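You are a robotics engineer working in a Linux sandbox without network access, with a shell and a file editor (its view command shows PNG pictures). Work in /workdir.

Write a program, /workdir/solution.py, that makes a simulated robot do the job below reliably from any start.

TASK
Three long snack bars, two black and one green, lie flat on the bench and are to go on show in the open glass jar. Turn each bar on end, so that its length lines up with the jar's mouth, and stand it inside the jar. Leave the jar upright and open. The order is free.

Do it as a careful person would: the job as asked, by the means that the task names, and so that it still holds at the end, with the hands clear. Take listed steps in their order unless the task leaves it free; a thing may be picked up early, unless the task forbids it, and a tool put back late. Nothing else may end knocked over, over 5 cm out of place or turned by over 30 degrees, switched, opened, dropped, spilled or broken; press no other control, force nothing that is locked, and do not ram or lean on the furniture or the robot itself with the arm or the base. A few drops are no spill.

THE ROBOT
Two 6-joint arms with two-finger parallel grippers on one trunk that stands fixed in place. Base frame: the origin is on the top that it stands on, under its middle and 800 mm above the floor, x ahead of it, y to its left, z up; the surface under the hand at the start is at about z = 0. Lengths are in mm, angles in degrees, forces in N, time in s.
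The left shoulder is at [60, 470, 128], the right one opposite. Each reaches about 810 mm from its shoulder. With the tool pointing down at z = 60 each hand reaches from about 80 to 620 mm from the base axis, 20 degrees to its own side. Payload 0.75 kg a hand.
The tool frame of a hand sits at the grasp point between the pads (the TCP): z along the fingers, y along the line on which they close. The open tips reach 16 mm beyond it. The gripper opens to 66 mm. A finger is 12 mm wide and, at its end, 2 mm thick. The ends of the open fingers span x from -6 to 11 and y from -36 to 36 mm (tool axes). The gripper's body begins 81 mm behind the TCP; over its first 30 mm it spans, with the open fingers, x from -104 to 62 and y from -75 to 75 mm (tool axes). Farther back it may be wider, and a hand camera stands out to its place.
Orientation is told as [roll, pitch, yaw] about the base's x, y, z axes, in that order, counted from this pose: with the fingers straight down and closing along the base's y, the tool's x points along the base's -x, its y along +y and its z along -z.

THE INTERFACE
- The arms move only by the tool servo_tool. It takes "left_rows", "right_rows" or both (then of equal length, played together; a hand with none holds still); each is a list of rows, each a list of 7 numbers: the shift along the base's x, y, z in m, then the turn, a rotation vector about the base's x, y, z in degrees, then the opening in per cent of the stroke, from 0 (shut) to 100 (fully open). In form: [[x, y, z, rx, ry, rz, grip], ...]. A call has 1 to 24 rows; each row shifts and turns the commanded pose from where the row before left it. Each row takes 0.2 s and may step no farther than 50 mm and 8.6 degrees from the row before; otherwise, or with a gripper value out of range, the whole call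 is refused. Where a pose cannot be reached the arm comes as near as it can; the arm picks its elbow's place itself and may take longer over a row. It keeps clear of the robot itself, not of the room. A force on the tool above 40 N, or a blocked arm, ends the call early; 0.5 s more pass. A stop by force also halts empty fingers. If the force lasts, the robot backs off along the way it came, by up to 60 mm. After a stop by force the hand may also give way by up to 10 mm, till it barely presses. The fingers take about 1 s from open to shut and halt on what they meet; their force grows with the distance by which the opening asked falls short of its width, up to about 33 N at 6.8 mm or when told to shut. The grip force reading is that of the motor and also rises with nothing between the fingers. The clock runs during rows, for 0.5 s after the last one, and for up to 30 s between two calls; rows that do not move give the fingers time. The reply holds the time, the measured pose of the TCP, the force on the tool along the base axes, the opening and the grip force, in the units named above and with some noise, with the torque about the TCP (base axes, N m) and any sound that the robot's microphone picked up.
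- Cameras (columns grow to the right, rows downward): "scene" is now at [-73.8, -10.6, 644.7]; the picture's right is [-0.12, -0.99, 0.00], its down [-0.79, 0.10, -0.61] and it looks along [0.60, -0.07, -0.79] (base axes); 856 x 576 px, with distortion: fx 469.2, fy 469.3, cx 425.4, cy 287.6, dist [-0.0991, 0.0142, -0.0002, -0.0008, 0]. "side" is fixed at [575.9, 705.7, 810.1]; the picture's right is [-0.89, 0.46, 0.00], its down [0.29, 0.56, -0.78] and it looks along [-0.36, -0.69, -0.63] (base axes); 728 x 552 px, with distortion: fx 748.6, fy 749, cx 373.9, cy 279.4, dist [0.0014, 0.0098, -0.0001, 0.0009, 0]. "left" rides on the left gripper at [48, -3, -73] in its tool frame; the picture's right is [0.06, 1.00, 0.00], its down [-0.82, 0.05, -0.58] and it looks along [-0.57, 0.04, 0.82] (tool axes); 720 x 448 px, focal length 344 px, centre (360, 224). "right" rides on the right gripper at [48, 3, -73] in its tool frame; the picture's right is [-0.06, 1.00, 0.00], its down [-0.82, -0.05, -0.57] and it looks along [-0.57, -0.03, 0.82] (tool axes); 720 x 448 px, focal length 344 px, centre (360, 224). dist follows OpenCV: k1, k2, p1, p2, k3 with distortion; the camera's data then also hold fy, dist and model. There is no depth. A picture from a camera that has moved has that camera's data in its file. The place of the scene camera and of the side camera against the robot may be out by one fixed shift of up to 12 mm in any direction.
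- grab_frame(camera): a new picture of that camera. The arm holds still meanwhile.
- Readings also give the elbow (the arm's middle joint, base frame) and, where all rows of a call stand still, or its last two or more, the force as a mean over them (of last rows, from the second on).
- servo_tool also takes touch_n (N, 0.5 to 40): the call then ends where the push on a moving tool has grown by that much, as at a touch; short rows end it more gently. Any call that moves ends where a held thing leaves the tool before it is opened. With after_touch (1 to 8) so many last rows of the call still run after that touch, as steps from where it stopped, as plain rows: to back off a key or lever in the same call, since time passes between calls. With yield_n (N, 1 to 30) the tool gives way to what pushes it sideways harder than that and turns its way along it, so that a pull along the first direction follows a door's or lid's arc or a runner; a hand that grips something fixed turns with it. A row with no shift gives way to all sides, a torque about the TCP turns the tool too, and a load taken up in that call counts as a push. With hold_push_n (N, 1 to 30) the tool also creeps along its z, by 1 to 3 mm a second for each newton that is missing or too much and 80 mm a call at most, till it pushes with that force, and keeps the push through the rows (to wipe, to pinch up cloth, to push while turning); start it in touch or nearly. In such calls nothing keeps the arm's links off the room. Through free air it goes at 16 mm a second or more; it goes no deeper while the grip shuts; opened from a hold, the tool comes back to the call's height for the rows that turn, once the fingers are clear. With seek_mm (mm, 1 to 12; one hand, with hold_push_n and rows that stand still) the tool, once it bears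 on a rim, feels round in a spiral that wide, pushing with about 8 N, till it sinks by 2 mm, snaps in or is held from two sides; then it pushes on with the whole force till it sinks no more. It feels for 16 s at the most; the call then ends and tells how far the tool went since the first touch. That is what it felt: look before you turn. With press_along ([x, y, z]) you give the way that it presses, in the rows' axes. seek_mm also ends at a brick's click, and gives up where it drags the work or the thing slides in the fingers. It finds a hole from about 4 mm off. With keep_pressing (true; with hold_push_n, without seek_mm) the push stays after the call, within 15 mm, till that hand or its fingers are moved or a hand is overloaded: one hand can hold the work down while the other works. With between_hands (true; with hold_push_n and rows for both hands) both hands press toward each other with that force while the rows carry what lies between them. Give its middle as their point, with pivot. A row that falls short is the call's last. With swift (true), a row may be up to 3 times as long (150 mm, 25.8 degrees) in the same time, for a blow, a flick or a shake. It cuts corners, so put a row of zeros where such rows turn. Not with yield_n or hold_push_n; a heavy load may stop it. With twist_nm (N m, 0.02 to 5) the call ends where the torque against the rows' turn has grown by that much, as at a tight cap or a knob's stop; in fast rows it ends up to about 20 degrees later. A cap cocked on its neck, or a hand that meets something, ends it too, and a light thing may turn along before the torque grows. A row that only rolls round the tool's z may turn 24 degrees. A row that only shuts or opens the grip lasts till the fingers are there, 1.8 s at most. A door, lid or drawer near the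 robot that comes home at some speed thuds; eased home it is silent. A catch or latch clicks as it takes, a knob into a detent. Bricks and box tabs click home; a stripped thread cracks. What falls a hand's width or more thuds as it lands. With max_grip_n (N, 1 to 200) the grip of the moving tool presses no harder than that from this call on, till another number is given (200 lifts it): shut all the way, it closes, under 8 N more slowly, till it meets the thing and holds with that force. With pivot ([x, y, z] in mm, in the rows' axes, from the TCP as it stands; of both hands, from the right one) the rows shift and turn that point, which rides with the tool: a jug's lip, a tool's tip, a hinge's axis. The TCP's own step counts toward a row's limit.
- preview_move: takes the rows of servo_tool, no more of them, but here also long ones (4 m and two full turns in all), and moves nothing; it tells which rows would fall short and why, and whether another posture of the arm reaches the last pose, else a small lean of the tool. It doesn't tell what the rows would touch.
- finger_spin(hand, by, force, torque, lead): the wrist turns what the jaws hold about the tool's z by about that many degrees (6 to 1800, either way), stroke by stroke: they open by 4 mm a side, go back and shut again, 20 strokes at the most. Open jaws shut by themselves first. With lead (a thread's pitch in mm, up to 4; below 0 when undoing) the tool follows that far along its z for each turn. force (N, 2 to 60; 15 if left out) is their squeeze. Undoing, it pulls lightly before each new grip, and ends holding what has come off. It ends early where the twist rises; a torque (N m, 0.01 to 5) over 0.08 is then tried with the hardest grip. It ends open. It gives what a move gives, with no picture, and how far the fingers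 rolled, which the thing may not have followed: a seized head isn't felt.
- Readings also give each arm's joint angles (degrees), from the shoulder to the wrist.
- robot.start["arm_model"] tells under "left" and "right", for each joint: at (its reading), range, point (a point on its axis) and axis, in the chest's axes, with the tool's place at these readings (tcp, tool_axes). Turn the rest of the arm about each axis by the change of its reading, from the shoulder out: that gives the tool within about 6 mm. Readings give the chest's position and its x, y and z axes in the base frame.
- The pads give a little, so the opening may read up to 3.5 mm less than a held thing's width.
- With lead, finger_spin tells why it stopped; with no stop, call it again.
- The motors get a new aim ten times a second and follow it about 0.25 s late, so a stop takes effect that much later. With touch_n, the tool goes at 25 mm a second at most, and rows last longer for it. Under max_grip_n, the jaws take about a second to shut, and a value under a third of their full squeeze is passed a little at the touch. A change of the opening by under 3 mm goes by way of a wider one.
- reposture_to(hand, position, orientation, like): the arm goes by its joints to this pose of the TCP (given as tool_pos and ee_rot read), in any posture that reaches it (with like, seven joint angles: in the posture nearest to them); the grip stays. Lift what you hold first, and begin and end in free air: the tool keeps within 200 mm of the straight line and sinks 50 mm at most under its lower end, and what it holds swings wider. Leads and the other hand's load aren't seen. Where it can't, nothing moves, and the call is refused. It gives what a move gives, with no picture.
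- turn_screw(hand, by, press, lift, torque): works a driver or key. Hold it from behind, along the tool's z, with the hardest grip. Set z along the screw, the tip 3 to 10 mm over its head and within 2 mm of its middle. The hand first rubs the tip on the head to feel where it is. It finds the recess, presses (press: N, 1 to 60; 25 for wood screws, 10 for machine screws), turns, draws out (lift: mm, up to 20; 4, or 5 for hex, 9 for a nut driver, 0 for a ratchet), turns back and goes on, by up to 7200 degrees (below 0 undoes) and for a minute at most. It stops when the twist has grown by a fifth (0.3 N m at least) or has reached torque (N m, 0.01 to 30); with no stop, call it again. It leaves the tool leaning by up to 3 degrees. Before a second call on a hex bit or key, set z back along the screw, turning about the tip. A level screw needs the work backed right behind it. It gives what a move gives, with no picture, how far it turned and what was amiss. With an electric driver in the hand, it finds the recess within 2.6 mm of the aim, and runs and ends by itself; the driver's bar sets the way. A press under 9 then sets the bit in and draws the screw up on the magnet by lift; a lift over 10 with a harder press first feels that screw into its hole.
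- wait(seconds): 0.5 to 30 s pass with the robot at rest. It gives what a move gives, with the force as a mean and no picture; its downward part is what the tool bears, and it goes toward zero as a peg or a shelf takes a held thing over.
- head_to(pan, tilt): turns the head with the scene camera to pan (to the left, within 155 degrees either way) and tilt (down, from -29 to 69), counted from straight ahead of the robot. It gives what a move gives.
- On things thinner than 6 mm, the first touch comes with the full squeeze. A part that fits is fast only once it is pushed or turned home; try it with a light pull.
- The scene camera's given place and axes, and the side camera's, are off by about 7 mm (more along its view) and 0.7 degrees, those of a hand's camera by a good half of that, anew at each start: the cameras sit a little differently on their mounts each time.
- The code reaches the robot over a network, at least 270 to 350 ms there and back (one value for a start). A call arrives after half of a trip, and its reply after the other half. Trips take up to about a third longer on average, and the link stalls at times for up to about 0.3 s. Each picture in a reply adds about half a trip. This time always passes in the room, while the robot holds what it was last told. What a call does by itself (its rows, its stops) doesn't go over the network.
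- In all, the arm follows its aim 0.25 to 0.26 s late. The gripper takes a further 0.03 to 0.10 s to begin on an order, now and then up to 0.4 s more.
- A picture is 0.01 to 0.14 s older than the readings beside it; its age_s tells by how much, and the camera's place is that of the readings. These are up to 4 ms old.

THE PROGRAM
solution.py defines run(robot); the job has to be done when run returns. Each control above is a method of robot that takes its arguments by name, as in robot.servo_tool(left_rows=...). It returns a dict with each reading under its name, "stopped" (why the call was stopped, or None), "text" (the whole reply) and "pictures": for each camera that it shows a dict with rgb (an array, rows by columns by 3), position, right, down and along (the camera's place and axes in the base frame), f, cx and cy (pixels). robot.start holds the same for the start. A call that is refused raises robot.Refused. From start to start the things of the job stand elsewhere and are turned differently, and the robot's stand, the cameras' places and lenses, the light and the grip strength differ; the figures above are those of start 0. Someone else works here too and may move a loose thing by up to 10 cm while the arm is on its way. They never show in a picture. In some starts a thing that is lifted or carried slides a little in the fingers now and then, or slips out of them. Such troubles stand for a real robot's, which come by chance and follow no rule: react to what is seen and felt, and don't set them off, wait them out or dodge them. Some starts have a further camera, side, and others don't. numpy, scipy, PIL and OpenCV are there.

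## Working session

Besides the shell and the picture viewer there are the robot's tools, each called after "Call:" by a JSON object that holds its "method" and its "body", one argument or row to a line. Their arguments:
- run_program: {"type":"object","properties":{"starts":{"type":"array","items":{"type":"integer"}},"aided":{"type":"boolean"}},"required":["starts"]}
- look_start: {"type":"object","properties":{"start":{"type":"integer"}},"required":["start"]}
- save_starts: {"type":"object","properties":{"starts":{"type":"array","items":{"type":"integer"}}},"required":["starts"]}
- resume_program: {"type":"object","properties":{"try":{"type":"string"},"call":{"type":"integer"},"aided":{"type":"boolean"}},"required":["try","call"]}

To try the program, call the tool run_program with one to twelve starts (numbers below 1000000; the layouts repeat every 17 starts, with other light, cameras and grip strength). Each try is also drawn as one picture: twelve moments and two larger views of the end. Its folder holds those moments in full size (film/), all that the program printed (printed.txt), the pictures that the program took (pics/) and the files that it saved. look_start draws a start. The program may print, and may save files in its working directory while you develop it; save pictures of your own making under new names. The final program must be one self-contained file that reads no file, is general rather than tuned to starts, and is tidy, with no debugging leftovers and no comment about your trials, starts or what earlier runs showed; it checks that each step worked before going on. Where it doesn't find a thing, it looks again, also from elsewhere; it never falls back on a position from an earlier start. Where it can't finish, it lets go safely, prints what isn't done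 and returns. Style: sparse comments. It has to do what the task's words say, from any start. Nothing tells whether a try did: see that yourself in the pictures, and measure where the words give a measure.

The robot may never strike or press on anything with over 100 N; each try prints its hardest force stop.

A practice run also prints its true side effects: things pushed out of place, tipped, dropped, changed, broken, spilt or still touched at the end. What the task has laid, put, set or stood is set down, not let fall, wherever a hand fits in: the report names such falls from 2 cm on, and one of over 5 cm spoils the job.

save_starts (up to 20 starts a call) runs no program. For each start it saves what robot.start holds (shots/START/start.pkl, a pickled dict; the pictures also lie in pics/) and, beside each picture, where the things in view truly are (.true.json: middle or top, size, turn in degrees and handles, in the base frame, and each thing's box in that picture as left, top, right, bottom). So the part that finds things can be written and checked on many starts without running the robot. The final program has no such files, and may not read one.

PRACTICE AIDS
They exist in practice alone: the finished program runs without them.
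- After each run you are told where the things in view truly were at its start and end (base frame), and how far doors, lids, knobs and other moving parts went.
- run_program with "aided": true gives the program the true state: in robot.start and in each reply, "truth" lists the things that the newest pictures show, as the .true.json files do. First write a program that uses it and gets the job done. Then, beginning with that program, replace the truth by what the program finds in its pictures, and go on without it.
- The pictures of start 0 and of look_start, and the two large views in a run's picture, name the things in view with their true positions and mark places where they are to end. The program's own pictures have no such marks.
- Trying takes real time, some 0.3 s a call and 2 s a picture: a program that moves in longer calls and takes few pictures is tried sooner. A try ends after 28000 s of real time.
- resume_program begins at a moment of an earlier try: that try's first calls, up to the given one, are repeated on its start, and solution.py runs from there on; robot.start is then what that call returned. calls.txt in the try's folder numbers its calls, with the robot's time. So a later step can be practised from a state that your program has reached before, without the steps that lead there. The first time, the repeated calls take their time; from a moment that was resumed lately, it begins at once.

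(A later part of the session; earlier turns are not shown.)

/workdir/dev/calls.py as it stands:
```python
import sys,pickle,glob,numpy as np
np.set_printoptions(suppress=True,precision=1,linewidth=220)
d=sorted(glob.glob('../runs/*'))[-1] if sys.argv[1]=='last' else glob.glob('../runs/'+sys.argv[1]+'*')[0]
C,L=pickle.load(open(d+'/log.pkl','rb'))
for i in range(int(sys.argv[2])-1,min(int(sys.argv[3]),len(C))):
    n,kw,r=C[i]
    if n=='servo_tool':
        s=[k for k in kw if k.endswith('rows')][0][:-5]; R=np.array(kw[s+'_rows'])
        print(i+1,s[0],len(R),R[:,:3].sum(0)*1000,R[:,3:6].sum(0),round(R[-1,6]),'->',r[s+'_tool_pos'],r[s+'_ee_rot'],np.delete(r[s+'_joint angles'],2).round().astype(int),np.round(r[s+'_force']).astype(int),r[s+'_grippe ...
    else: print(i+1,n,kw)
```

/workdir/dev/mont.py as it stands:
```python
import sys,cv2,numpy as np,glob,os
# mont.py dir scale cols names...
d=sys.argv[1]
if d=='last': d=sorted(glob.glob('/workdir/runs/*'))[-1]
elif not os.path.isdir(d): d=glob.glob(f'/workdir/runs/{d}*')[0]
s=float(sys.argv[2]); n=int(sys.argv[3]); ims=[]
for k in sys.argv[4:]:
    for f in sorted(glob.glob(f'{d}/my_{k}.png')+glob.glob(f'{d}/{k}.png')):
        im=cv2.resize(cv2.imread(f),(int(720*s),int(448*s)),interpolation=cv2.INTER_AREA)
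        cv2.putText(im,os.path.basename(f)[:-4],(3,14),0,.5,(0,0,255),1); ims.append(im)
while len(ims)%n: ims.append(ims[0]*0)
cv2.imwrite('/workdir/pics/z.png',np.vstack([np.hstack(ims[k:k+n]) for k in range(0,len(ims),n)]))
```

Call:
{"method": "run_program", "body": {
  "starts": [0,1,5,10,12,13],
  "aided": true
}}

```text
start 0: the program ran to its end; ended at 574 s after 191 calls; force stops 0; side effects: none; picture: runs/015_start0/film.png
truly, at the start (base frame, mm): sesame bar middle [213.0, -105.0, 10.0], turned -85.0 degrees; glass storage jar middle [394.0, -43.0, 82.0], turned 170.0 degrees; pea stick pack middle [247.0, 219.0, 10.0], turned -143.0 degrees; sesame bar middle [293.0, -361.0, 10.0], turned 106.0 degrees; stock card middle [586.0, 530.0, 430.0], turned -90.0 degrees; purple tub lid middle [370.0, 364.0, 64.0], turned -90.0 degrees; green tub lid middle [230.0, 364.0, 64.0], turned -90.0 degrees; ink pad middle [606.0, 375.0, 438.0], turned -90.0 degrees; sweet scoop middle [300.0, 499.0, 21.0], turned 2.0 degrees; tub with the purple lid middle [370.0, 364.0, 33.0], turned -90.0 degrees; tub with the green lid middle [230.0, 364.0, 33.0], turned -90.0 degrees; tongs middle [326.0, 590.0, 15.0], turned 0.0 degrees; spray bottle middle [440.0, 750.0, 135.0], turned 0.0 degrees; tub with the white lid middle [606.0, 220.0, 463.0], turned -90.0 degrees; white tub lid middle [606.0, 220.0, 494.0], turned -90.0 degrees; steel mixing bowl middle [580.0, 394.0, 40.0], turned -90.0 degrees
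truly, at the end (base frame, mm): sesame bar middle [415.0, -24.0, 68.0], turned -64.0 degrees; glass storage jar middle [394.0, -43.0, 82.0], turned 170.0 degrees; pea stick pack middle [247.0, 219.0, 10.0], turned -143.0 degrees; sesame bar middle [422.0, -274.0, 10.0], turned 65.0 degrees; lid middle [550.0, -80.0, 13.0], turned -90.0 degrees; stock card middle [586.0, 530.0, 430.0], turned -90.0 degrees; purple tub lid middle [370.0, 364.0, 64.0], turned -90.0 degrees; green tub lid middle [230.0, 364.0, 64.0], turned -90.0 degrees; ink pad middle [606.0, 375.0, 438.0], turned -90.0 degrees; sweet scoop middle [300.0, 499.0, 21.0], turned 2.0 degrees; tub with the purple lid middle [370.0, 364.0, 33.0], turned -90.0 degrees; tub with the green lid middle [230.0, 364.0, 33.0], turned -90.0 degrees; tongs middle [326.0, 590.0, 15.0], turned 0.0 degrees; spray bottle middle [440.0, 750.0, 135.0], turned 0.0 degrees; tub with the white lid middle [606.0, 220.0, 463.0], turned -90.0 degrees; shop scale middle [370.0, -630.0, 210.0], turned -90.0 degrees
truly, parts that move: shop scale tare button slides from 0 (shut) to 2 (open) mm: -0 at the start, -0 to -0 on the way, -0 at the end
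the black bar is not where it was
the black bar is not where it was
the black bar is not where it was
the black bar is not where it was
the black bar is not where it was
the black bar is not where it was
the black bar is not where it was
the black bar is not where it was
the black bar is not where it was
the black bar is not where it was
not in the jar: ['black', 'green']

start 1: the program ran to its end; ended at 411 s after 124 calls; force stops 0; side effects: none; picture: runs/015_start1/film.png
truly, at the start (base frame, mm): sesame bar middle [52.0, -145.0, 10.0], turned 167.0 degrees; glass storage jar middle [157.0, 33.0, 82.0], turned 129.0 degrees; pea stick pack middle [221.0, 281.0, 10.0], turned -141.0 degrees; sesame bar middle [272.0, -243.0, 10.0], turned -15.0 degrees; purple tub lid middle [376.0, 435.0, 64.0], turned -77.0 degrees; green tub lid middle [244.0, 357.0, 64.0], turned -74.0 degrees; ink pad middle [606.0, 475.0, 438.0], turned -90.0 degrees; tub with the purple lid middle [376.0, 435.0, 33.0], turned -77.0 degrees; tub with the green lid middle [244.0, 357.0, 33.0], turned -74.0 degrees; sweet scoop middle [243.0, 565.0, 21.0], turned 2.0 degrees; stock card middle [586.0, 630.0, 430.0], turned -90.0 degrees; steel mixing bowl middle [524.0, 460.0, 40.0], turned -90.0 degrees; tub with the white lid middle [606.0, 320.0, 463.0], turned -90.0 degrees; tongs middle [326.0, 690.0, 15.0], turned 0.0 degrees; spray bottle trigger middle [404.0, 850.0, 225.0], turned to -0.0 degrees (shut 0.0, open 20.0)
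truly, at the end (base frame, mm): sesame bar middle [139.0, 12.0, 74.0], turned -41.0 degrees; glass storage jar middle [157.0, 33.0, 82.0], turned 129.0 degrees; pea stick pack middle [209.0, 303.0, 10.0], turned -109.0 degrees; sesame bar middle [159.0, 33.0, 52.0], turned 166.0 degrees; ink pad middle [606.0, 475.0, 438.0], turned -90.0 degrees; purple tub lid middle [376.0, 435.0, 64.0], turned -77.0 degrees; shop scale middle [370.0, -530.0, 210.0], turned -90.0 degrees; green tub lid middle [247.0, 371.0, 64.0], turned -81.0 degrees; stock card middle [586.0, 630.0, 430.0], turned -90.0 degrees; shop scale tare button middle [226.0, -590.0, 64.0], slid to -0.0 (shut 0.0, open 2.0); tub with the purple lid middle [376.0, 435.0, 33.0], turned -77.0 degrees; tub with the green lid middle [247.0, 371.0, 33.0], turned -81.0 degrees; tub with the white lid middle [606.0, 320.0, 463.0], turned -90.0 degrees; sweet scoop middle [243.0, 565.0, 21.0], turned 2.0 degrees; steel mixing bowl middle [524.0, 460.0, 40.0], turned -90.0 degrees; tongs middle [326.0, 690.0, 15.0], turned 0.0 degrees
truly, parts that move: spray bottle trigger turns from 0 (shut) to 20 (open) degrees: -0 at the start, -0 to -0 on the way, -0 at the end; shop scale tare button slides from 0 (shut) to 2 (open) mm: -0 at the start, -0 to -0 on the way, -0 at the end; power key of the label printer slides from 0 (shut) to 2 (open) mm: -0 at the start, -0 to -0 on the way, -0 at the end; green sweets key of the label printer slides from 0 (shut) to 2 (open) mm: -0 at the start, -0 to -0 on the way, -0 at the end; lid of the label printer turns from 0 (shut) to 105 (open) degrees: -0 at the start, -0 to -0 on the way, -0 at the end; left bench cupboard door turns from 0 (shut) to 108 (open) degrees: 0 at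 the start, 0 to 0 on the way, 0 at the end; top drawer slides from 0 (shut) to 695 (open) mm: 0 at the start, 0 to 0 on the way, 0 at the end
the fingers missed the green bar
the fingers missed the green bar
no way was found to take a bar
no way was found to take a bar
no way was found to take a bar
no way was found to take a bar
no way was found to take a bar
no way was found to take a bar
no way was found to take a bar
no way was found to take a bar
no way was found to take a bar
no way was found to take a bar
no way was found to take a bar
not in the jar: ['green']

start 5: the program ran to its end; ended at 488 s after 186 calls; force stops 0; side effects: none; picture: runs/015_start5/film.png
truly, at the start (base frame, mm): sesame bar middle [351.0, -113.0, 10.0], turned 156.0 degrees; glass storage jar middle [191.0, -20.0, 82.0], turned -6.0 degrees; pea stick pack middle [369.0, 246.0, 10.0], turned -70.0 degrees; sesame bar middle [407.0, -261.0, 10.0], turned -168.0 degrees; purple tub lid middle [370.0, 412.0, 64.0], turned -90.0 degrees; green tub lid middle [230.0, 412.0, 64.0], turned -90.0 degrees; ink pad middle [606.0, 425.0, 438.0], turned -90.0 degrees; tub with the purple lid middle [370.0, 412.0, 33.0], turned -90.0 degrees; tub with the green lid middle [230.0, 412.0, 33.0], turned -90.0 degrees; sweet scoop middle [300.0, 547.0, 21.0], turned 2.0 degrees; tongs middle [326.0, 640.0, 15.0], turned 0.0 degrees; spray bottle trigger middle [404.0, 800.0, 225.0], turned to -0.0 degrees (shut 0.0, open 20.0); tub with the white lid middle [606.0, 270.0, 463.0], turned -90.0 degrees; steel mixing bowl middle [580.0, 442.0, 40.0], turned -90.0 degrees; white tub lid middle [606.0, 270.0, 494.0], turned -90.0 degrees; spray bottle middle [440.0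, 800.0, 135.0], turned 0.0 degrees
truly, at the end (base frame, mm): sesame bar middle [203.0, 3.0, 67.0], turned -44.0 degrees; glass storage jar middle [190.0, -21.0, 82.0], turned -7.0 degrees; pea stick pack middle [184.0, -37.0, 65.0], turned 159.0 degrees; sesame bar middle [188.0, -11.0, 66.0], turned 137.0 degrees; ink pad middle [606.0, 425.0, 438.0], turned -90.0 degrees; shop scale middle [370.0, -580.0, 210.0], turned -90.0 degrees; purple tub lid middle [370.0, 412.0, 64.0], turned -90.0 degrees; green tub lid middle [230.0, 412.0, 64.0], turned -90.0 degrees; shop scale tare button middle [226.0, -640.0, 64.0], slid to -0.0 (shut 0.0, open 2.0); tub with the purple lid middle [370.0, 412.0, 33.0], turned -90.0 degrees; tub with the green lid middle [230.0, 412.0, 33.0], turned -90.0 degrees; sweet scoop middle [300.0, 547.0, 21.0], turned 2.0 degrees; tub with the white lid middle [606.0, 270.0, 463.0], turned -90.0 degrees; white tub lid middle [606.0, 270.0, 494.0], turned -90.0 degrees; tongs middle [326.0, 640.0, 15.0], turned 0.0 degrees; steel mixing bowl middle [580.0, 442.0, 40.0], turned -90.0 degrees
truly, parts that move: spray bottle trigger turns from 0 (shut) to 20 (open) degrees: -0 at the start, -0 to -0 on the way, -0 at the end; shop scale tare button slides from 0 (shut) to 2 (open) mm: -0 at the start, -0 to -0 on the way, -0 at the end; power key of the label printer slides from 0 (shut) to 2 (open) mm: -0 at the start, -0 to -0 on the way, -0 at the end; top drawer slides from 0 (shut) to 695 (open) mm: 0 at the start, 0 to 0 on the way, 0 at the end
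the green bar is not where it was
the black bar is not where it was
the black bar is not where it was
the black bar is not where it was

start 10: the program ran to its end; ended at 302 s after 123 calls; force stops 0; side effects: none; picture: runs/015_start10/film.png
truly, at the start (base frame, mm): sesame bar middle [80.0, 109.0, 10.0], turned 112.0 degrees; glass storage jar middle [148.0, 265.0, 82.0], turned -168.0 degrees; pea stick pack middle [241.0, 458.0, 10.0], turned -37.0 degrees; sesame bar middle [412.0, 42.0, 10.0], turned -8.0 degrees; power key of the label printer middle [280.0, -482.0, 89.0], slid to -0.0 (shut 0.0, open 2.0); green sweets key of the label printer middle [280.0, -520.0, 89.0], slid to -0.0 (shut 0.0, open 2.0); lid of the label printer middle [374.0, -520.0, 92.0], turned to -0.0 degrees (shut 0.0, open 105.0); purple sweets key of the label printer middle [280.0, -558.0, 89.0], slid to -0.0 (shut 0.0, open 2.0); label roll middle [372.0, -520.0, 61.0], turned -90.0 degrees; label printer middle [323.0, -520.0, 44.0], turned -90.0 degrees; shop scale tare button middle [226.0, -290.0, 64.0], slid to -0.0 (shut 0.0, open 2.0); shop scale middle [370.0, -230.0, 210.0], turned -90.0 degrees; lid middle [550.0, 320.0, 13.0], turned -90.0 degrees; label printer cord middle [609.0, -571.0, 24.0]
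truly, at the end (base frame, mm): sesame bar middle [173.0, 259.0, 66.0], turned -3.0 degrees; glass storage jar middle [148.0, 265.0, 82.0], turned -168.0 degrees; pea stick pack middle [133.0, 260.0, 63.0], turned -30.0 degrees; sesame bar middle [159.0, 239.0, 67.0], turned 177.0 degrees; power key of the label printer middle [280.0, -482.0, 89.0], slid to -0.0 (shut 0.0, open 2.0); green sweets key of the label printer middle [280.0, -520.0, 89.0], slid to -0.0 (shut 0.0, open 2.0); lid of the label printer middle [374.0, -520.0, 92.0], turned to -0.0 degrees (shut 0.0, open 105.0); purple sweets key of the label printer middle [280.0, -558.0, 89.0], slid to -0.0 (shut 0.0, open 2.0); label roll middle [372.0, -520.0, 61.0], turned -90.0 degrees; label printer middle [323.0, -520.0, 44.0], turned -90.0 degrees; shop scale tare button middle [226.0, -290.0, 64.0], slid to -0.0 (shut 0.0, open 2.0); shop scale middle [370.0, -230.0, 210.0], turned -90.0 degrees; tub with the white lid middle [606.0, 620.0, 463.0], turned -90.0 degrees; white tub lid middle [606.0, 620.0, 494.0], turned -90.0 degrees; purple tub lid middle [319.0, 730.0, 64.0], turned -90.0 degrees; green tub lid middle [179.0, 730.0, 64.0], turned -90.0 degrees
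truly, parts that move: power key of the label printer slides from 0 (shut) to 2 (open) mm: -0 at the start, -0 to -0 on the way, -0 at the end; green sweets key of the label printer slides from 0 (shut) to 2 (open) mm: -0 at the start, -0 to -0 on the way, -0 at the end; lid of the label printer turns from 0 (shut) to 105 (open) degrees: -0 at the start, -0 to -0 on the way, -0 at the end; purple sweets key of the label printer slides from 0 (shut) to 2 (open) mm: -0 at the start, -0 to -0 on the way, -0 at the end; shop scale tare button slides from 0 (shut) to 2 (open) mm: -0 at the start, -0 to -0 on the way, -0 at the end; left bench cupboard door turns from 0 (shut) to 108 (open) degrees: 0 at the start, 0 to 0 on the way, 0 at the end

start 12: the program ran to its end; ended at 346 s after 139 calls; force stops 0; side effects: none; picture: runs/015_start12/film.png
truly, at the start (base frame, mm): sesame bar middle [187.0, -281.0, 10.0], turned -164.0 degrees; glass storage jar middle [389.0, -143.0, 82.0], turned -52.0 degrees; pea stick pack middle [291.0, 61.0, 10.0], turned 128.0 degrees; sesame bar middle [283.0, -399.0, 10.0], turned 66.0 degrees; tongs middle [326.0, 540.0, 15.0], turned 0.0 degrees; sweet scoop middle [300.0, 339.0, 21.0], turned 2.0 degrees; ink pad middle [606.0, 325.0, 438.0], turned -90.0 degrees; spray bottle middle [440.0, 700.0, 135.0], turned 0.0 degrees; purple tub lid middle [370.0, 204.0, 64.0], turned -90.0 degrees; green tub lid middle [230.0, 204.0, 64.0], turned -90.0 degrees; tub with the purple lid middle [370.0, 204.0, 33.0], turned -90.0 degrees; tub with the green lid middle [230.0, 204.0, 33.0], turned -90.0 degrees; tub with the white lid middle [606.0, 170.0, 463.0], turned -90.0 degrees
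truly, at the end (base frame, mm): sesame bar middle [378.0, -137.0, 60.0], turned -85.0 degrees; glass storage jar middle [389.0, -143.0, 82.0], turned -52.0 degrees; pea stick pack middle [403.0, -165.0, 66.0], turned -144.0 degrees; sesame bar middle [402.0, -132.0, 63.0], turned -89.0 degrees; spray bottle trigger middle [403.0, 700.0, 225.0], turned to -0.0 degrees (shut 0.0, open 20.0); tongs middle [326.0, 540.0, 15.0], turned 0.0 degrees; sweet scoop middle [300.0, 339.0, 21.0], turned 2.0 degrees; ink pad middle [606.0, 325.0, 438.0], turned -90.0 degrees; spray bottle middle [440.0, 700.0, 135.0], turned 0.0 degrees; shop scale middle [370.0, -680.0, 210.0], turned -90.0 degrees; green tub lid middle [230.0, 204.0, 64.0], turned -90.0 degrees; purple tub lid middle [370.0, 204.0, 64.0], turned -90.0 degrees; shop scale tare button middle [226.0, -740.0, 64.0], slid to -0.0 (shut 0.0, open 2.0); tub with the green lid middle [230.0, 204.0, 33.0], turned -90.0 degrees; tub with the purple lid middle [370.0, 204.0, 33.0], turned -90.0 degrees; top drawer middle [241.0, 498.0, -112.0], slid to 0.0 (shut 0.0, open 695.0)
truly, parts that move: shop scale tare button slides from 0 (shut) to 2 (open) mm: -0 at the start, -0 to -0 on the way, -0 at the end; spray bottle trigger turns from 0 (shut) to 20 (open) degrees: -0 at the start, -0 to -0 on the way, -0 at the end; top drawer slides from 0 (shut) to 695 (open) mm: 0 at the start, 0 to 0 on the way, 0 at the end
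the black bar is not where it was

start 13: the program ran to its end; ended at 363 s after 142 calls; force stops 0; side effects: none; picture: runs/015_start13/film.png
truly, at the start (base frame, mm): sesame bar middle [171.0, -284.0, 10.0], turned 113.0 degrees; glass storage jar middle [300.0, -205.0, 82.0], turned 91.0 degrees; pea stick pack middle [300.0, 10.0, 10.0], turned 116.0 degrees; sesame bar middle [487.0, -381.0, 10.0], turned -123.0 degrees; spray bottle trigger middle [403.0, 750.0, 225.0], turned to -0.0 degrees (shut 0.0, open 20.0); ink pad middle [606.0, 375.0, 438.0], turned -90.0 degrees; sweet scoop middle [300.0, 363.0, 21.0], turned 2.0 degrees; tongs middle [326.0, 590.0, 15.0], turned 0.0 degrees; shop scale middle [370.0, -630.0, 210.0], turned -90.0 degrees; purple tub lid middle [370.0, 228.0, 64.0], turned -90.0 degrees; green tub lid middle [230.0, 228.0, 64.0], turned -90.0 degrees; spray bottle middle [440.0, 750.0, 135.0], turned 0.0 degrees; tub with the purple lid middle [370.0, 228.0, 33.0], turned -90.0 degrees; tub with the green lid middle [230.0, 228.0, 33.0], turned -90.0 degrees; shop scale tare button middle [226.0, -690.0, 64.0], slid to -0.0 (shut 0.0, open 2.0); tub with the white lid middle [606.0, 220.0, 463.0], turned -90.0 degrees
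truly, at the end (base frame, mm): sesame bar middle [303.0, -212.0, 65.0], turned -96.0 degrees; glass storage jar middle [300.0, -205.0, 82.0], turned 91.0 degrees; pea stick pack middle [327.0, -209.0, 66.0], turned -96.0 degrees; sesame bar middle [281.0, -205.0, 64.0], turned 84.0 degrees; spray bottle trigger middle [403.0, 750.0, 225.0], turned to -0.0 degrees (shut 0.0, open 20.0); shop scale middle [370.0, -630.0, 210.0], turned -90.0 degrees; ink pad middle [606.0, 375.0, 438.0], turned -90.0 degrees; sweet scoop middle [300.0, 363.0, 21.0], turned 2.0 degrees; tongs middle [326.0, 590.0, 15.0], turned 0.0 degrees; purple tub lid middle [370.0, 228.0, 64.0], turned -90.0 degrees; green tub lid middle [230.0, 228.0, 64.0], turned -90.0 degrees; shop scale tare button middle [226.0, -690.0, 64.0], slid to -0.0 (shut 0.0, open 2.0); spray bottle middle [440.0, 750.0, 135.0], turned 0.0 degrees; tub with the purple lid middle [370.0, 228.0, 33.0], turned -90.0 degrees; tub with the green lid middle [230.0, 228.0, 33.0], turned -90.0 degrees; tub with the white lid middle [606.0, 220.0, 463.0], turned -90.0 degrees
truly, parts that move: spray bottle trigger turns from 0 (shut) to 20 (open) degrees: -0 at the start, -0 to -0 on the way, -0 at the end; shop scale tare button slides from 0 (shut) to 2 (open) mm: -0 at the start, -0 to -0 on the way, -0 at the end; top drawer slides from 0 (shut) to 695 (open) mm: 0 at the start, 0 to 0 on the way, 0 at the end
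the black bar is not where it was
```

```bash
cd /workdir/dev && cat > lg.sh <<'EOF'
# lg.sh run_start [regex] : compact log
grep -E "${2:-TAKE|LAY|STAND|PRINT|STOP|fit_bar|grip|settle|END|Error}" ../runs/$1/out.txt | cut -c1-${3:-130}
EOF
sh lg.sh 015_start0 'TAKE|LAY|STAND|PRINT|STOP|fit_bar|grip|settle|END|truth' 150 | grep -v "PRINT the black" | head -56
```

```text
[3]   truth [('ses', [213, -105, 10], 5, 0), ('gla', [394, -43, 82], 80, 0), ('pea', [247, 219, 10], 127, 0), ('ses', [293, -361, 10], 16, 0)] 
[3] TAKE right black [ 213. -104.] 5
[7]   fit_bar [ -2.  -26.2 -11.5] [ 6.2  5.5 -8.2] 0.75
[10]   truth [('ses', [213, -105, 10], 5, 0), ('gla', [394, -43, 82], 80, 0), ('pea', [247, 219, 10], 127, 0), ('ses', [293, -361, 10], 16, 0)] 
[10] TAKE right black [ 213. -104.] 5
[14]   fit_bar [ -2.2 -25.6 -11.6] [ 5.   6.  -8.1] 0.75
[17]   truth [('ses', [213, -105, 10], 5, 0), ('gla', [394, -43, 82], 80, 0), ('pea', [247, 219, 10], 127, 0), ('ses', [293, -361, 10], 16, 0)] 
[17] TAKE right black [ 213. -104.] 5 0 -5 66.0
[21]   fit_bar [-7.5 -6.1 -1.1] [ 2.9  2.6 -6.9] 0.87
[24]   grip 0 33.0 [ 206.9 -107.5    2.7] [-0.6, -0.4, 4.2]
[25] LAY [ 210. -120.   10.] -45
[29] STOP stopped in row 8 (right hand): the force on the tool changed by as much as was asked; the commanded pose now lies on the row's line, as far 
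[33]   truth [('ses', [214, -124, 10], 143, 0), ('gla', [394, -43, 82], 80, 0), ('pea', [247, 219, 10], 127, 0), ('ses', [293, -361, 10], 16, 0)] 
[33] TAKE right black [ 214. -123.] 143
[37]   fit_bar [ -5.2 -14.3  14.4] [-1.  -1.2 -5.6] 0.91
[41]   fit_bar [-0.   2.1 -1.1] [ 1.4 -2.  -0.7] 0.9
[44]   grip 0 33.3 [ 259.2 -149.6   16.1] [-1.7, -1.3, 4.3]
[45] STAND right 0.0
[52]   settle [-0.2 -1.3  1.5] [ 0.4 -0.   0. ] [-10.0, -18.4, -11.5]
[60]   grip 41.0 41.5 [415.1 -45.  135.5] [1.2, 4.6, 4.9]
[67]   truth [('ses', [415, -24, 68], 26, 77), ('gla', [394, -43, 82], 80, 0), ('pea', [247, 219, 10], 127, 0), ('ses', [293, -361, 10], 16, 0)] [([21
[67] TAKE right black [ 291. -361.] 17 0 -5 66.0
[71]   fit_bar [-1.4  4.6 -4.2] [ 2.  -0.7 -8.1] 0.87
[77]   settle [4.7 1.9 2.6] [ 0.5 -1.2 -1. ] [15.2, 3.2, 15.9]
[78]   grip 0 33.1 [ 287.1 -348.     1.3] [6.6, 13.0, 17.2]
[79] LAY [ 370. -280.   10.] -45
[83] STOP stopped in row 10 (right hand): the force on the tool changed by as much as was asked; the commanded pose now lies on the row's line, as far
[87]   truth [('ses', [415, -24, 68], 26, 77), ('gla', [394, -43, 82], 80, 0), ('pea', [247, 219, 10], 127, 0), ('ses', [369, -280, 10], 143, 0)] [([2
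[87] TAKE right black [ 367. -279.] -37
[91]   fit_bar [  2.6 -21.2 -11.3] [ 0.6  5.8 -6.8] 1.03
[94]   truth [('ses', [415, -24, 68], 26, 77), ('gla', [394, -43, 82], 80, 0), ('pea', [247, 219, 10], 127, 0), ('ses', [369, -280, 10], 143, 0)] [([2
[94] TAKE right black [ 367. -279.] -37
[98]   fit_bar [  3.3 -21.7 -11.1] [ 0.7  5.6 -7.1] 1.03
[101]   truth [('ses', [415, -24, 68], 26, 77), ('gla', [394, -43, 82], 80, 0), ('pea', [247, 219, 10], 127, 0), ('ses', [369, -280, 10], 143, 0)] [([
[101] TAKE right black [ 367. -279.] 143 0 -5 66.0
[105]   fit_bar [ 4.5 -3.8  0.1] [ 0.9 -3.3 -7.4] 0.87
[108]   grip 0 33.3 [ 364.8 -272.9    1.7] [3.5, 2.5, 7.2]
[109] LAY [ 370. -240.   10.] 150
[113] STOP stopped in row 10 (right hand): the force on the tool changed by as much as was asked; the commanded pose now lies on the row's line, as fa
[117]   truth [('ses', [415, -24, 68], 26, 77), ('gla', [394, -43, 82], 80, 0), ('pea', [247, 219, 10], 127, 0), ('ses', [379, -239, 10], 156, 0)] [([
[117] TAKE right black [ 378. -239.] -24
[121]   fit_bar [  0.7 -23.2 -11.6] [ 1.4  6.  -7.3] 1.0
[124]   truth [('ses', [415, -24, 68], 26, 77), ('gla', [394, -43, 82], 80, 0), ('pea', [247, 219, 10], 127, 0), ('ses', [379, -239, 10], 156, 0)] [([
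[124] TAKE right black [ 378. -239.] -24
[128]   fit_bar [  0.8 -23.1 -11.3] [ 1.7  5.8 -7.4] 1.01
[131]   truth [('ses', [415, -24, 68], 26, 77), ('gla', [394, -43, 82], 80, 0), ('pea', [247, 219, 10], 127, 0), ('ses', [379, -239, 10], 156, 0)] [([
[131] TAKE right black [ 375. -238.] 157 0 -5 66.0
[136]   fit_bar [11.7 -5.2 -3.3] [-2.2  3.4 -7.3] 0.77
[139]   grip 0 35.1 [ 367.6 -224.8    0.6] [-3.0, -2.2, 4.9]
[140] LAY [ 410. -240.   10.] 150
[144] STOP stopped in row 10 (right hand): the force on the tool changed by as much as was asked; the commanded pose now lies on the row's line, as fa
[149]   truth [('ses', [415, -24, 68], 26, 77), ('gla', [394, -43, 82], 80, 0), ('pea', [247, 219, 10], 127, 0), ('ses', [427, -246, 10], 149, 0)] [([
[149] TAKE right black [ 424. -245.] -31
[153]   fit_bar [  3.6 -22.4 -11.6] [ 1.   5.6 -7.4] 1.0
[156]   truth [('ses', [415, -24, 68], 26, 77), ('gla', [394, -43, 82], 80, 0), ('pea', [247, 219, 10], 127, 0), ('ses', [427, -246, 10], 149, 0)] [([
[156] TAKE right black [ 425. -245.] -31
```

```bash
cd /workdir/dev && sh lg.sh 015_start1 'TAKE|LAY|STAND|PRINT|STOP|fit_|grip|settle|END|truth' 190 | head -48
```

```text
[3]   truth [('ses', [52, -145, 10], 77, 0), ('gla', [157, 33, 82], 39, 0), ('pea', [221, 281, 10], 129, 0), ('ses', [272, -243, 10], 75, 0)] 
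[3] TAKE left black [ 271. -243.] -106
[8]   fit_bar [7.3 8.8 9.5] [-0.9 -0.2  2.5] 0.99
[10]   settle [-0.1  0.  -1.8] [ 0.2 -0.2 -0.2] [-14.0, 25.1, 2.6]
[11]   fit_bar [-4.3 -4.  -2.2] [ 0.2 -2.2 -0.6] 1.01
[13]   grip 0 33.1 [ 285.3 -201.6   14.2] [-2.6, 5.9, 2.9]
[14] STAND left 220.0
[19]   fit_jar [9.6 8.6 9.9] [ 2.  -2.5 -0. ] 0.62 [([-72, -9, 264], -1, 83)]
[23]   fit_jar [ 1.1 -0.8 -3.1] [-0.3  0.5 -0. ] 0.7 [([1, 0, 257], -2, 88)]
[25]   fit_jar [-3.4 -2.  -1.9] [ 0.1  0.8 -0. ] 0.45 [([17, 3, 175], -1, 85)]
[27]   fit_jar [-1.4 -1.7 -0.5] [-0.2  0.6 -0. ] 0.6 [([15, 1, 125], -2, 80)]
[29]   grip 41.0 41.1 [133.7   9.2 144.4] [1.6, -2.0, 5.8]
[35]   truth [('ses', [52, -145, 10], 77, 0), ('gla', [157, 33, 82], 39, 0), ('pea', [221, 281, 10], 129, 0), ('ses', [156, 33, 51], 75, 133)] [([1, -1, 51], 35, 133)]
[35] TAKE right black [  51. -144.] 77 0 -5 66.0
[39]   fit_bar [-11.    7.8  -3.3] [-3.5  1.3 -6.1] 0.75
[44]   grip 0 33.1 [  39.7 -152.7   -1. ] [-3.4, -0.7, 5.9]
[45] LAY [ 290. -120.   10.] 75
[49] STOP stopped in row 10 (right hand): the force on the tool changed by as much as was asked; the commanded pose now lies on the row's line, as far along as the tool got
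[54]   truth [('ses', [292, -114, 10], 81, 0), ('gla', [157, 33, 82], 39, 0), ('pea', [221, 281, 10], 129, 0), ('ses', [156, 33, 51], 75, 133)] [([1, -1, 51], 35, 133)]
[54] TAKE left black [ 292. -115.] -99
[58]   fit_bar [-1.2  9.3  3.6] [4.9 1.4 2.5] 0.83
[61]   fit_bar [-0.5 -2.7  0.6] [-0.4 -2.5 -0.2] 0.82
[64]   grip 0 33.1 [304.7 -67.3  10.1] [-2.1, 1.8, 4.4]
[65] STAND left 220.0
[69]   fit_jar [ 8.2  8.7 11. ] [ 2.8 -2.9  0. ] 0.58 [([-73, -3, 253], 4, 80), ([1, -1, 51], 35, 133)]
[71]   fit_jar [ 0.6 -0.3 -3.2] [ 0.7  0.  -0. ] 0.68 [([-22, 2, 256], 4, 86), ([1, -1, 51], 35, 133)]
[73]   fit_jar [-1.9 -1.  -0.5] [-0.3  1.4 -0. ] 0.58 [([-13, -3, 188], 4, 85), ([1, -1, 51], 35, 133)]
[76]   fit_jar [-1.2 -3.2 -0.3] [ 0.3  0.1 -0. ] 0.54 [([8, 4, 129], 6, 89), ([1, -1, 51], 35, 133)]
[78]   grip 41.0 40.8 [144.   17.4 147.1] [2.7, -2.7, 5.1]
[84]   truth [('ses', [139, 12, 74], 49, 104), ('gla', [157, 33, 82], 39, 0), ('pea', [221, 281, 10], 129, 0), ('ses', [159, 33, 52], 76, 132)] [([27, 5, 74], 9, 104), ([-2, 1, 52], 36, 132)
[84] TAKE left green [221. 282.] -51 42 -25 66.0
[88]   fit_bar [  3.3 -14.3  -2.9] [-2.9  3.2  0.9] 0.8
[93]   grip 0 0.0 [238.8 238.7   9.7] [-2.3, 3.5, 3.3]
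[94] PRINT the fingers missed the green bar
[97]   truth [('ses', [139, 12, 74], 49, 104), ('gla', [157, 33, 82], 39, 0), ('pea', [217, 286, 10], 151, 0), ('ses', [159, 33, 52], 76, 132)] [([27, 5, 74], 9, 104), ([-2, 1, 52], 36, 132)
[97] TAKE left green [217. 286.] 151 -42 32 52
[102]   fit_bar [-0.3 10.3 -3.3] [ 1.8  0.3 -0.1] 0.77
[109]   grip 0 0.0 [249.3 257.5   8.4] [-2.7, 3.4, 2.5]
[110] PRINT the fingers missed the green bar
[114]   truth [('ses', [139, 12, 74], 49, 104), ('gla', [157, 33, 82], 39, 0), ('pea', [209, 303, 10], 161, 0), ('ses', [159, 33, 52], 76, 132)] [([27, 5, 74], 9, 104), ([-2, 1, 52], 36, 132
[114] PRINT no way was found to take a bar
[115]   truth [('ses', [139, 12, 74], 49, 104), ('gla', [157, 33, 82], 39, 0), ('pea', [209, 303, 10], 161, 0), ('ses', [159, 33, 52], 76, 132)] [([27, 5, 74], 9, 104), ([-2, 1, 52], 36, 132
[115] PRINT no way was found to take a bar
[116]   truth [('ses', [139, 12, 74], 49, 104), ('gla', [157, 33, 82], 39, 0), ('pea', [209, 303, 10], 161, 0), ('ses', [159, 33, 52], 76, 132)] [([27, 5, 74], 9, 104), ([-2, 1, 52], 36, 132
[116] PRINT no way was found to take a bar
[117]   truth [('ses', [139, 12, 74], 49, 104), ('gla', [157, 33, 82], 39, 0), ('pea', [209, 303, 10], 161, 0), ('ses', [159, 33, 52], 76, 132)] [([27, 5, 74], 9, 104), ([-2, 1, 52], 36, 132
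[117] PRINT no way was found to take a bar
[118]   truth [('ses', [139, 12, 74], 49, 104), ('gla', [157, 33, 82], 39, 0), ('pea', [209, 303, 10], 161, 0), ('ses', [159, 33, 52], 76, 132)] [([27, 5, 74], 9, 104), ([-2, 1, 52], 36, 132
```

```bash
cd /workdir/dev && for s in 5 10 12 13; do echo "== $s"; sh lg.sh 015_start$s 'TAKE|LAY|STAND|PRINT|fit_bar|grip|settle|END' 100 | sed 's/  */ /g' | tr '\n' ';' | cut -c1-2300; echo; grep truth ../runs/015_start$s/out.txt | sed 's/.*)\] \[/[/' | grep -v truth | uniq; done
```

```text
== 5
[3] TAKE left green [364. 242.] 20;[7] fit_bar [ 7.2 30.1 0.1] [6.6 6.4 7.1] 0.4;[7] PRINT the green bar is not where it was;[10] TAKE right black [ 346. -113.] 66;[14] fit_bar [10.1 10.2 1.9] [-1. 2.5 2.1] 0.98;[17] fit_bar [ 2.7 -3.8 0.1] [-0.2 -3. -1.5] 0.95;[20] grip 0 33.3 [ 325.3 -142.1 9.5] [-2.2, -1.1, 2.4];[21] STAND right 20.0;[36] grip 41.0 41.0 [222.4 -15. 142.6] [-1.6, -2.3, 2.9];[43] TAKE right black [ 400. -258.] 102 0 -5 66.0;[47] fit_bar [-14.2 -7.2 -4.4] [-0.8 3.6 -2.8] 0.73;[50] grip 0 33.1 [ 405.4 -270.3 0.5] [-7.8, -3.5, 13.1];[51] LAY [ 410. -280. 10.] 150;[59] TAKE right black [ 396. -270.] -28;[63] fit_bar [17.1 8.8 14.8] [ 5.1 -0.2 -0.4] 0.81;[63] PRINT the black bar is not where it was;[66] TAKE right black [ 396. -270.] -28;[70] fit_bar [16.7 9. 15.1] [ 5.4 -0.2 -0.2] 0.82;[70] PRINT the black bar is not where it was;[73] TAKE right black [ 397. -270.] 152 0 -5 66.0;[78] fit_bar [-13. 6.4 -1.1] [-3.7 2.9 -3.1] 0.81;[81] grip 0 32.8 [ 403.9 -281.9 1.3] [1.7, -0.2, 4.8];[82] LAY [ 410. -240. 10.] 165;[91] TAKE right black [ 399. -233.] -13;[95] fit_bar [18.8 5.4 15.1] [ 4.5 -0.9 -0.7] 0.81;[95] PRINT the black bar is not where it was;[98] TAKE right black [ 399. -233.] -13;[102] fit_bar [18.4 4.8 14. ] [ 4.4 -0.7 -1. ]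 0.82;[104] fit_bar [ 0.2 1.5 -2.2] [ 0. -2.1 0.4] 0.79;[106] grip 0 33.1 [ 372.4 -219.4 15.2] [-0.6, -5.4, 1.3];[107] STAND right 20.0;[122] grip 41.0 41.1 [213.4 -18.2 145.8] [-1.8, -2.3, 2.7];[129] TAKE left green [364. 242.] -159 0 -5 66.0;[134] fit_bar [ 1. -7.7 2.6] [ 0.4 -4. -0.4] 0.7;[140] grip 0 33.3 [361.2 249.6 4.8] [-2.4, 1.3, 2.2];[141] LAY [330. 40. 10.] -75;[149] TAKE right green [322. 38.] 106;[153] fit_bar [ 2.2 10.8 -9.2] [5. 4.9 0.9] 0.64;[156] fit_bar [-0.8 -4.3 1. ] [-0.1 -1.3 -0.8] 0.62;[159] grip 0 33.3 [329.7 -9.4 0.3] [-4.2, -4.3, 2.7];[160] STAND right 20.0;[175] settle [ 0.4 -1. -3.2] [-0.6 0.1 -0.1] [-0.5, -13.6, -5.3];[179] grip 41.0 40.9 [200.1 -29.9 148.3] [1.2, 3.9, 6.2];[186] END real 846 sim [487.7];

[([18, 20, 67], 17, 80)]
[([20, 19, 67], 27, 77), ([1, 10, 66], 28, 76)]
[([20, 18, 67], 26, 76), ([-11, -13, 65], 49, 74), ([1, 10, 66], 27, 76)]
== 10
[3] TAKE left black [411. 42.] -100;[7] fit_bar [ 3.8 3.1 -2.7] [ 1.4 2.5 -0.4] 0.94;[10] fit_bar [-2.9 -4.5 1.7] [-0.8 -2.7 -0.4] 0.97;[13] grip 0 33.2 [418.7 89.5 5.3] [0.0, -1.5, 2.4];[14] STAND left 250.0;[26] grip 41.0 41.5 [141.9 242.5 138.8] [0.6, 3.9, 3.5];[32] TAKE left black [ 78. 109.] 22 0 -5 66.0;[36] fit_bar [ 4. -1.8 -3.3] [-1.7 -2.8 -3.8] 0.89;[39] grip 0 33.3 [ 82.9 108.2 1. ] [-1.7, 0.2, 9.3];[40] LAY [170. 80. 10.] 30;[49] TAKE left black [169. 79.] -146;[53] fit_bar [-0.2 -0.8 -1. ] [ 6.3 3.1 -1.9] 0.73;[56] fit_bar [1.8 0.8 2.2] [ 0.4 -3.4 0.2] 0.71;[59] grip 0 33.5 [207.6 104.9 7.1] [-5.1, 5.2, 3.7];[60] STAND left 250.0;[73] grip 41.0 41.2 [145.1 252.1 142.8] [0.0, 2.4, 3.5];[79] TAKE left green [240. 457.] 53 0 -5 66.0;[83] fit_bar [ 2.5 -1.7 -2.7] [ 1.8 -2.8 -4. ] 0.71;[86] grip 0 33.3 [242.6 459.6 1. ] [-1.0, 3.8, 12.1];[87] LAY [410. 400. 10.] 60;[95] TAKE left green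 [406. 398.] 63;[99] fit_bar [-0.2 -1.7 -0.3] [ 4.7 3.3 -1.4] 0.68;[101] fit_bar [1.6 1. 1. ] [ 0.2 -2.1 0.8] 0.64;[103] grip 0 33.3 [384.7 357.7 8.5] [-3.1, 1.8, 4.6];[104] STAND left 250.0;[117] grip 41.0 41.1 [144.8 264.5 147.2] [-4.2, 3.2, -1.9];[123] END real 571 sim [301.4];

[([18, 20, 67], 13, 79)]
[([-5, 22, 65], 20, 75), ([21, 18, 67], 22, 76)]
[([-3, 26, 66], 17, 77), ([10, -12, 63], -10, 66), ([21, 19, 67], 17, 77)]
== 12
[3] TAKE right green [288. 60.] 38;[7] fit_bar [-1.8 -5.4 -7.6] [-0.5 2.6 -2.1] 0.97;[10] fit_bar [1.3 0.5 3.8] [ 1.6 -3.3 0.1] 0.88;[13] grip 0 33.0 [251.5 28.5 2.7] [1.3, -0.5, 4.7];[14] STAND right 0.0;[28] grip 41.0 41.1 [ 410.2 -140.8 138.2] [-2.7, -2.6, 0.5];[35] TAKE right black [ 185. -280.] -74;[39] fit_bar [ 1.6 -1.6 -3. ] [ 4.9 1.6 -1.8] 0.77;[42] fit_bar [-6. -9.7 4.2] [-3.3 0.5 -1.8] 0.05;[42] PRINT the black bar is not where it was;[45] TAKE right black [ 280. -396.] 156 0 -5 66.0;[50] fit_bar [-3.7 -1.9 -0.9] [-1.7 -0.5 -3.2] 0.75;[53] grip 0 33.1 [ 282.5 -395.5 1.2] [1.2, 1.2, 5.1];[54] LAY [ 370. -360. 10.] 135;[62] TAKE right black [ 368. -357.] -41;[66] fit_bar [ 3.5 -4.1 -3.1] [-0.4 3.1 -2.1] 1.03;[68] fit_bar [2.1 0.6 2.6] [ 0.2 -3.6 -0.1] 1.02;[70] grip 0 33.2 [ 335.3 -330.6 5.5] [-2.6, -2.0, 2.7];[71] STAND right 0.0;[85] grip 41.0 41.0 [ 400.9 -141.2 139.3] [1.9, 3.7, 6.2];[92] TAKE right black [ 152. -320.] -74 -22 -5 66.0;[96] fit_bar [-0.8 -2.6 -1.2] [-1.2 0.8 -3.2] 0.79;[99] grip 0 33.2 [ 144.4 -298.8 2. ] [3.1, 2.0, 9.0];[100] LAY [ 250. -200. 10.] -45;[108] TAKE right black [ 251. -198.] 140;[112] fit_bar [-4.8 -3.1 0.3] [-1.9 2.3 -1.6] 0.92;[115] fit_bar [1.2 0.5 1.1] [-0.4 -3.1 -1. ] 0.9;[118] grip 0 32.9 [ 292.4 -230.1 8.4] [-4.0, -0.9, 2.4];[119] STAND right 0.0;[132] grip 41.0 41.0 [ 388.1 -141. 146.5] [-3.8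, -4.8, -4.1];[139] END real 637 sim [345.5];

[([14, -21, 65], -55, 74)]
[([14, -22, 65], -55, 75), ([16, 11, 64], -4, 66)]
[([-11, 6, 60], 5, 62), ([14, -22, 66], -54, 75), ([13, 11, 63], 1, 63)]
== 13
[2] TAKE right green [299. 10.] 26;[6] fit_bar [-7.8 13.8 -2.8] [-3.8 2. 4.1] 1.02;[9] fit_bar [ 1.5 -2.3 2. ] [ 0.2 -2.2 -0.5] 0.97;[12] grip 0 33.5 [245.5 -7.6 4.1] [-2.1, 1.3, 4.7];[13] STAND right 0.0;[27] grip 41.0 41.4 [ 321.4 -200.2 142.4] [-1.9, -1.4, 1.7];[34] TAKE right black [ 169. -283.] -157 0 -5 66.0;[39] fit_bar [-1. -1.6 -0.3] [3.5 4.1 4.3] 0.63;[43] grip 0 33.0 [ 169.4 -280.1 0.9] [-0.1, 5.4, 5.0];[44] LAY [250. -40. 10.] -150;[52] TAKE right black [253. -47.] 25;[57] fit_bar [-11.5 14.3 -3.8] [-5.4 3.5 5.3] 1.06;[59] fit_bar [ 2.2 -2.7 1.6] [-0.2 -1.7 -1.2] 1.08;[62] grip 0 33.3 [198. -63.8 5.7] [-1.6, 0.9, 3.0];[63] STAND right 0.0;[81] grip 41.0 41.0 [ 311. -199.5 143.6] [-1.9, -1.1, 3.8];[88] TAKE right black [ 486. -381.] 146 0 -40 66.0;[92] fit_bar [ 2.7 -4.1 3.3] [ 3.9 -2.2 4.6] 0.89;[95] grip 0 33.2 [ 486.5 -377. 7.9] [1.7, 0.6, 5.3];[96] LAY [370. 0. 10.] 180;[105] TAKE right black [372. -9.] -4;[109] fit_bar [ -3.7 -29.3 6.8] [ 2.5 3. -9.8] 0.24;[109] PRINT the black bar is not where it was;[112] TAKE right black [361. -96.] -4;[116] fit_bar [-12.7 10.3 -3.2] [-0.3 3.6 4. ] 0.86;[118] fit_bar [ 2.6 -1.7 3.9] [-0.1 -3.4 -0. ] 0.87;[120] grip 0 33.1 [303.6 -86.6 6.5] [0.3, 5.5, 4.1];[121] STAND right 0.0;[135] grip 41.0 41.1 [ 297. -198.7 151. ] [-2.2, -1.5, 3.6];[142] END real 654 sim [361.9];

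[([28, -5, 67], -18, 81)]
[([3, -7, 65], -7, 74), ([27, -4, 66], -2, 77)]
[([3, -7, 65], -6, 72), ([27, -4, 66], -6, 76), ([-19, 0, 64], -6, 69)]
```

```bash
cd /workdir/dev && python3 mont.py 015_start1 0.62 2 084_scene 088_left 097_scene 102_left; python3 calls.py 015_start1 89 94; python3 calls.py 015_start1 103 110
```

```text
89 grab_frame {'camera': 'right'}
90 r 24 [ -34.5 -301.4   26.3] [  46.4   16.8 -146.5] 62 -> [336.2, -444.7, 351.0] [-6.4, 1.3, 24.7] [ 10 -12  79  -7 112 -18] [12  2 10] 41.0   
91 r 4 [-29.8 -27.1   6.8] [  4.6   2.6 -25. ] 62 -> [306.4, -472.9, 359.1] [-1.7, 2.7, -0.4] [  1 -14  80  -2 117   0] [10  1  9] 41.0   
92 grab_frame {'camera': 'scene'}
93 r 1 [0. 0. 0.] [0. 0. 0.] 100 -> [304.5, -473.3, 358.7] [-1.7, 2.9, -0.9] [  0 -15  80  -2 118   1] [4 1 2] 66.2  {'max_grip_n': 18} 
94 r 12 [-160.7  179.9 -174.5] [  5.4  -0.  -73.1] 100 -> [140.5, -293.8, 187.0] [-0.3, 2.9, -74.0] [ 63 -33 128   2  83 137] [5 7 6] 66.2   
103 r 1 [-5.  -4.1 -6. ] [-0.6  0.1 -0.1] 0 -> [236.8, -187.7, 32.0] [-0.1, 5.2, -45.0] [ 55   7 122   7  51  96] [2 2 5] 33.2   
104 r 10 [  1.1  -0.2 -18.9] [-0.1 -0.2 -0. ] 0 -> [238.2, -186.5, 17.5] [0.2, 5.1, -45.1] [ 55   9 122   7  48  96] [-3 -4 -1] 33.2 stopped in row 10 (right hand): the force on the tool changed by as much as was asked; the commanded pose now lies on the row's line, as far along as the tool got {'touch_n': 6} 
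105 r 1 [0. 0. 0.] [0. 0. 0.] 85 -> [238.3, -186.5, 17.5] [0.3, 5.1, -45.1] [ 55   9 122   7  48  95] [2 4 1] 56.2  {'max_grip_n': 18} 
106 r 5 [  0.   0. 120.] [0. 0. 0.] 85 -> [237.1, -186.6, 128.3] [-0.9, 5.1, -44.9] [ 55  -2 111   6  70  98] [-1  0 -7] 56.2   
107 r 13 [  65.4 -283.4  215.9] [-0.6 -9.4 43.8] 85 -> [309.3, -465.2, 348.2] [2.4, 1.7, 0.0] [ -1 -15  83   3 114   0] [ 1  1 -9] 56.2   
108 grab_frame {'camera': 'scene'}
109 r 1 [0. 0. 0.] [0. 0. 0.] 100 -> [307.9, -467.2, 352.9] [2.0, 1.3, -0.1] [ -1 -16  82   2 115   0] [2 0 0] 65.7  {'max_grip_n': 18} 
110 r 24 [  20.7  204.  -205.7] [ 91.3 -11.6 111.9] 100 -> [326.2, -266.1, 151.8] [0.8, -54.8, 139.0] [  14   15  102   42  100 -132] [ 2 -1  5] 65.7   Traceback (most recent call last):
  File "/workdir/dev/mont.py", line 12, in <module>
    cv2.imwrite('/workdir/pics/z.png',np.vstack([np.hstack(ims[k:k+n]) for k in range(0,len(ims),n)]))
                                      ~~~~~~~~~^^^^^^^^^^^^^^^^^^^^^^^^^^^^^^^^^^^^^^^^^^^^^^^^^^^^^^
    return _nx.concatenate(arrs, 0, dtype=dtype, casting=casting)
           ~~~~~~~~~~~~~~~^^^^^^^^^^^^^^^^^^^^^^^^^^^^^^^^^^^^^^^
ValueError: need at least one array to concatenate
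```

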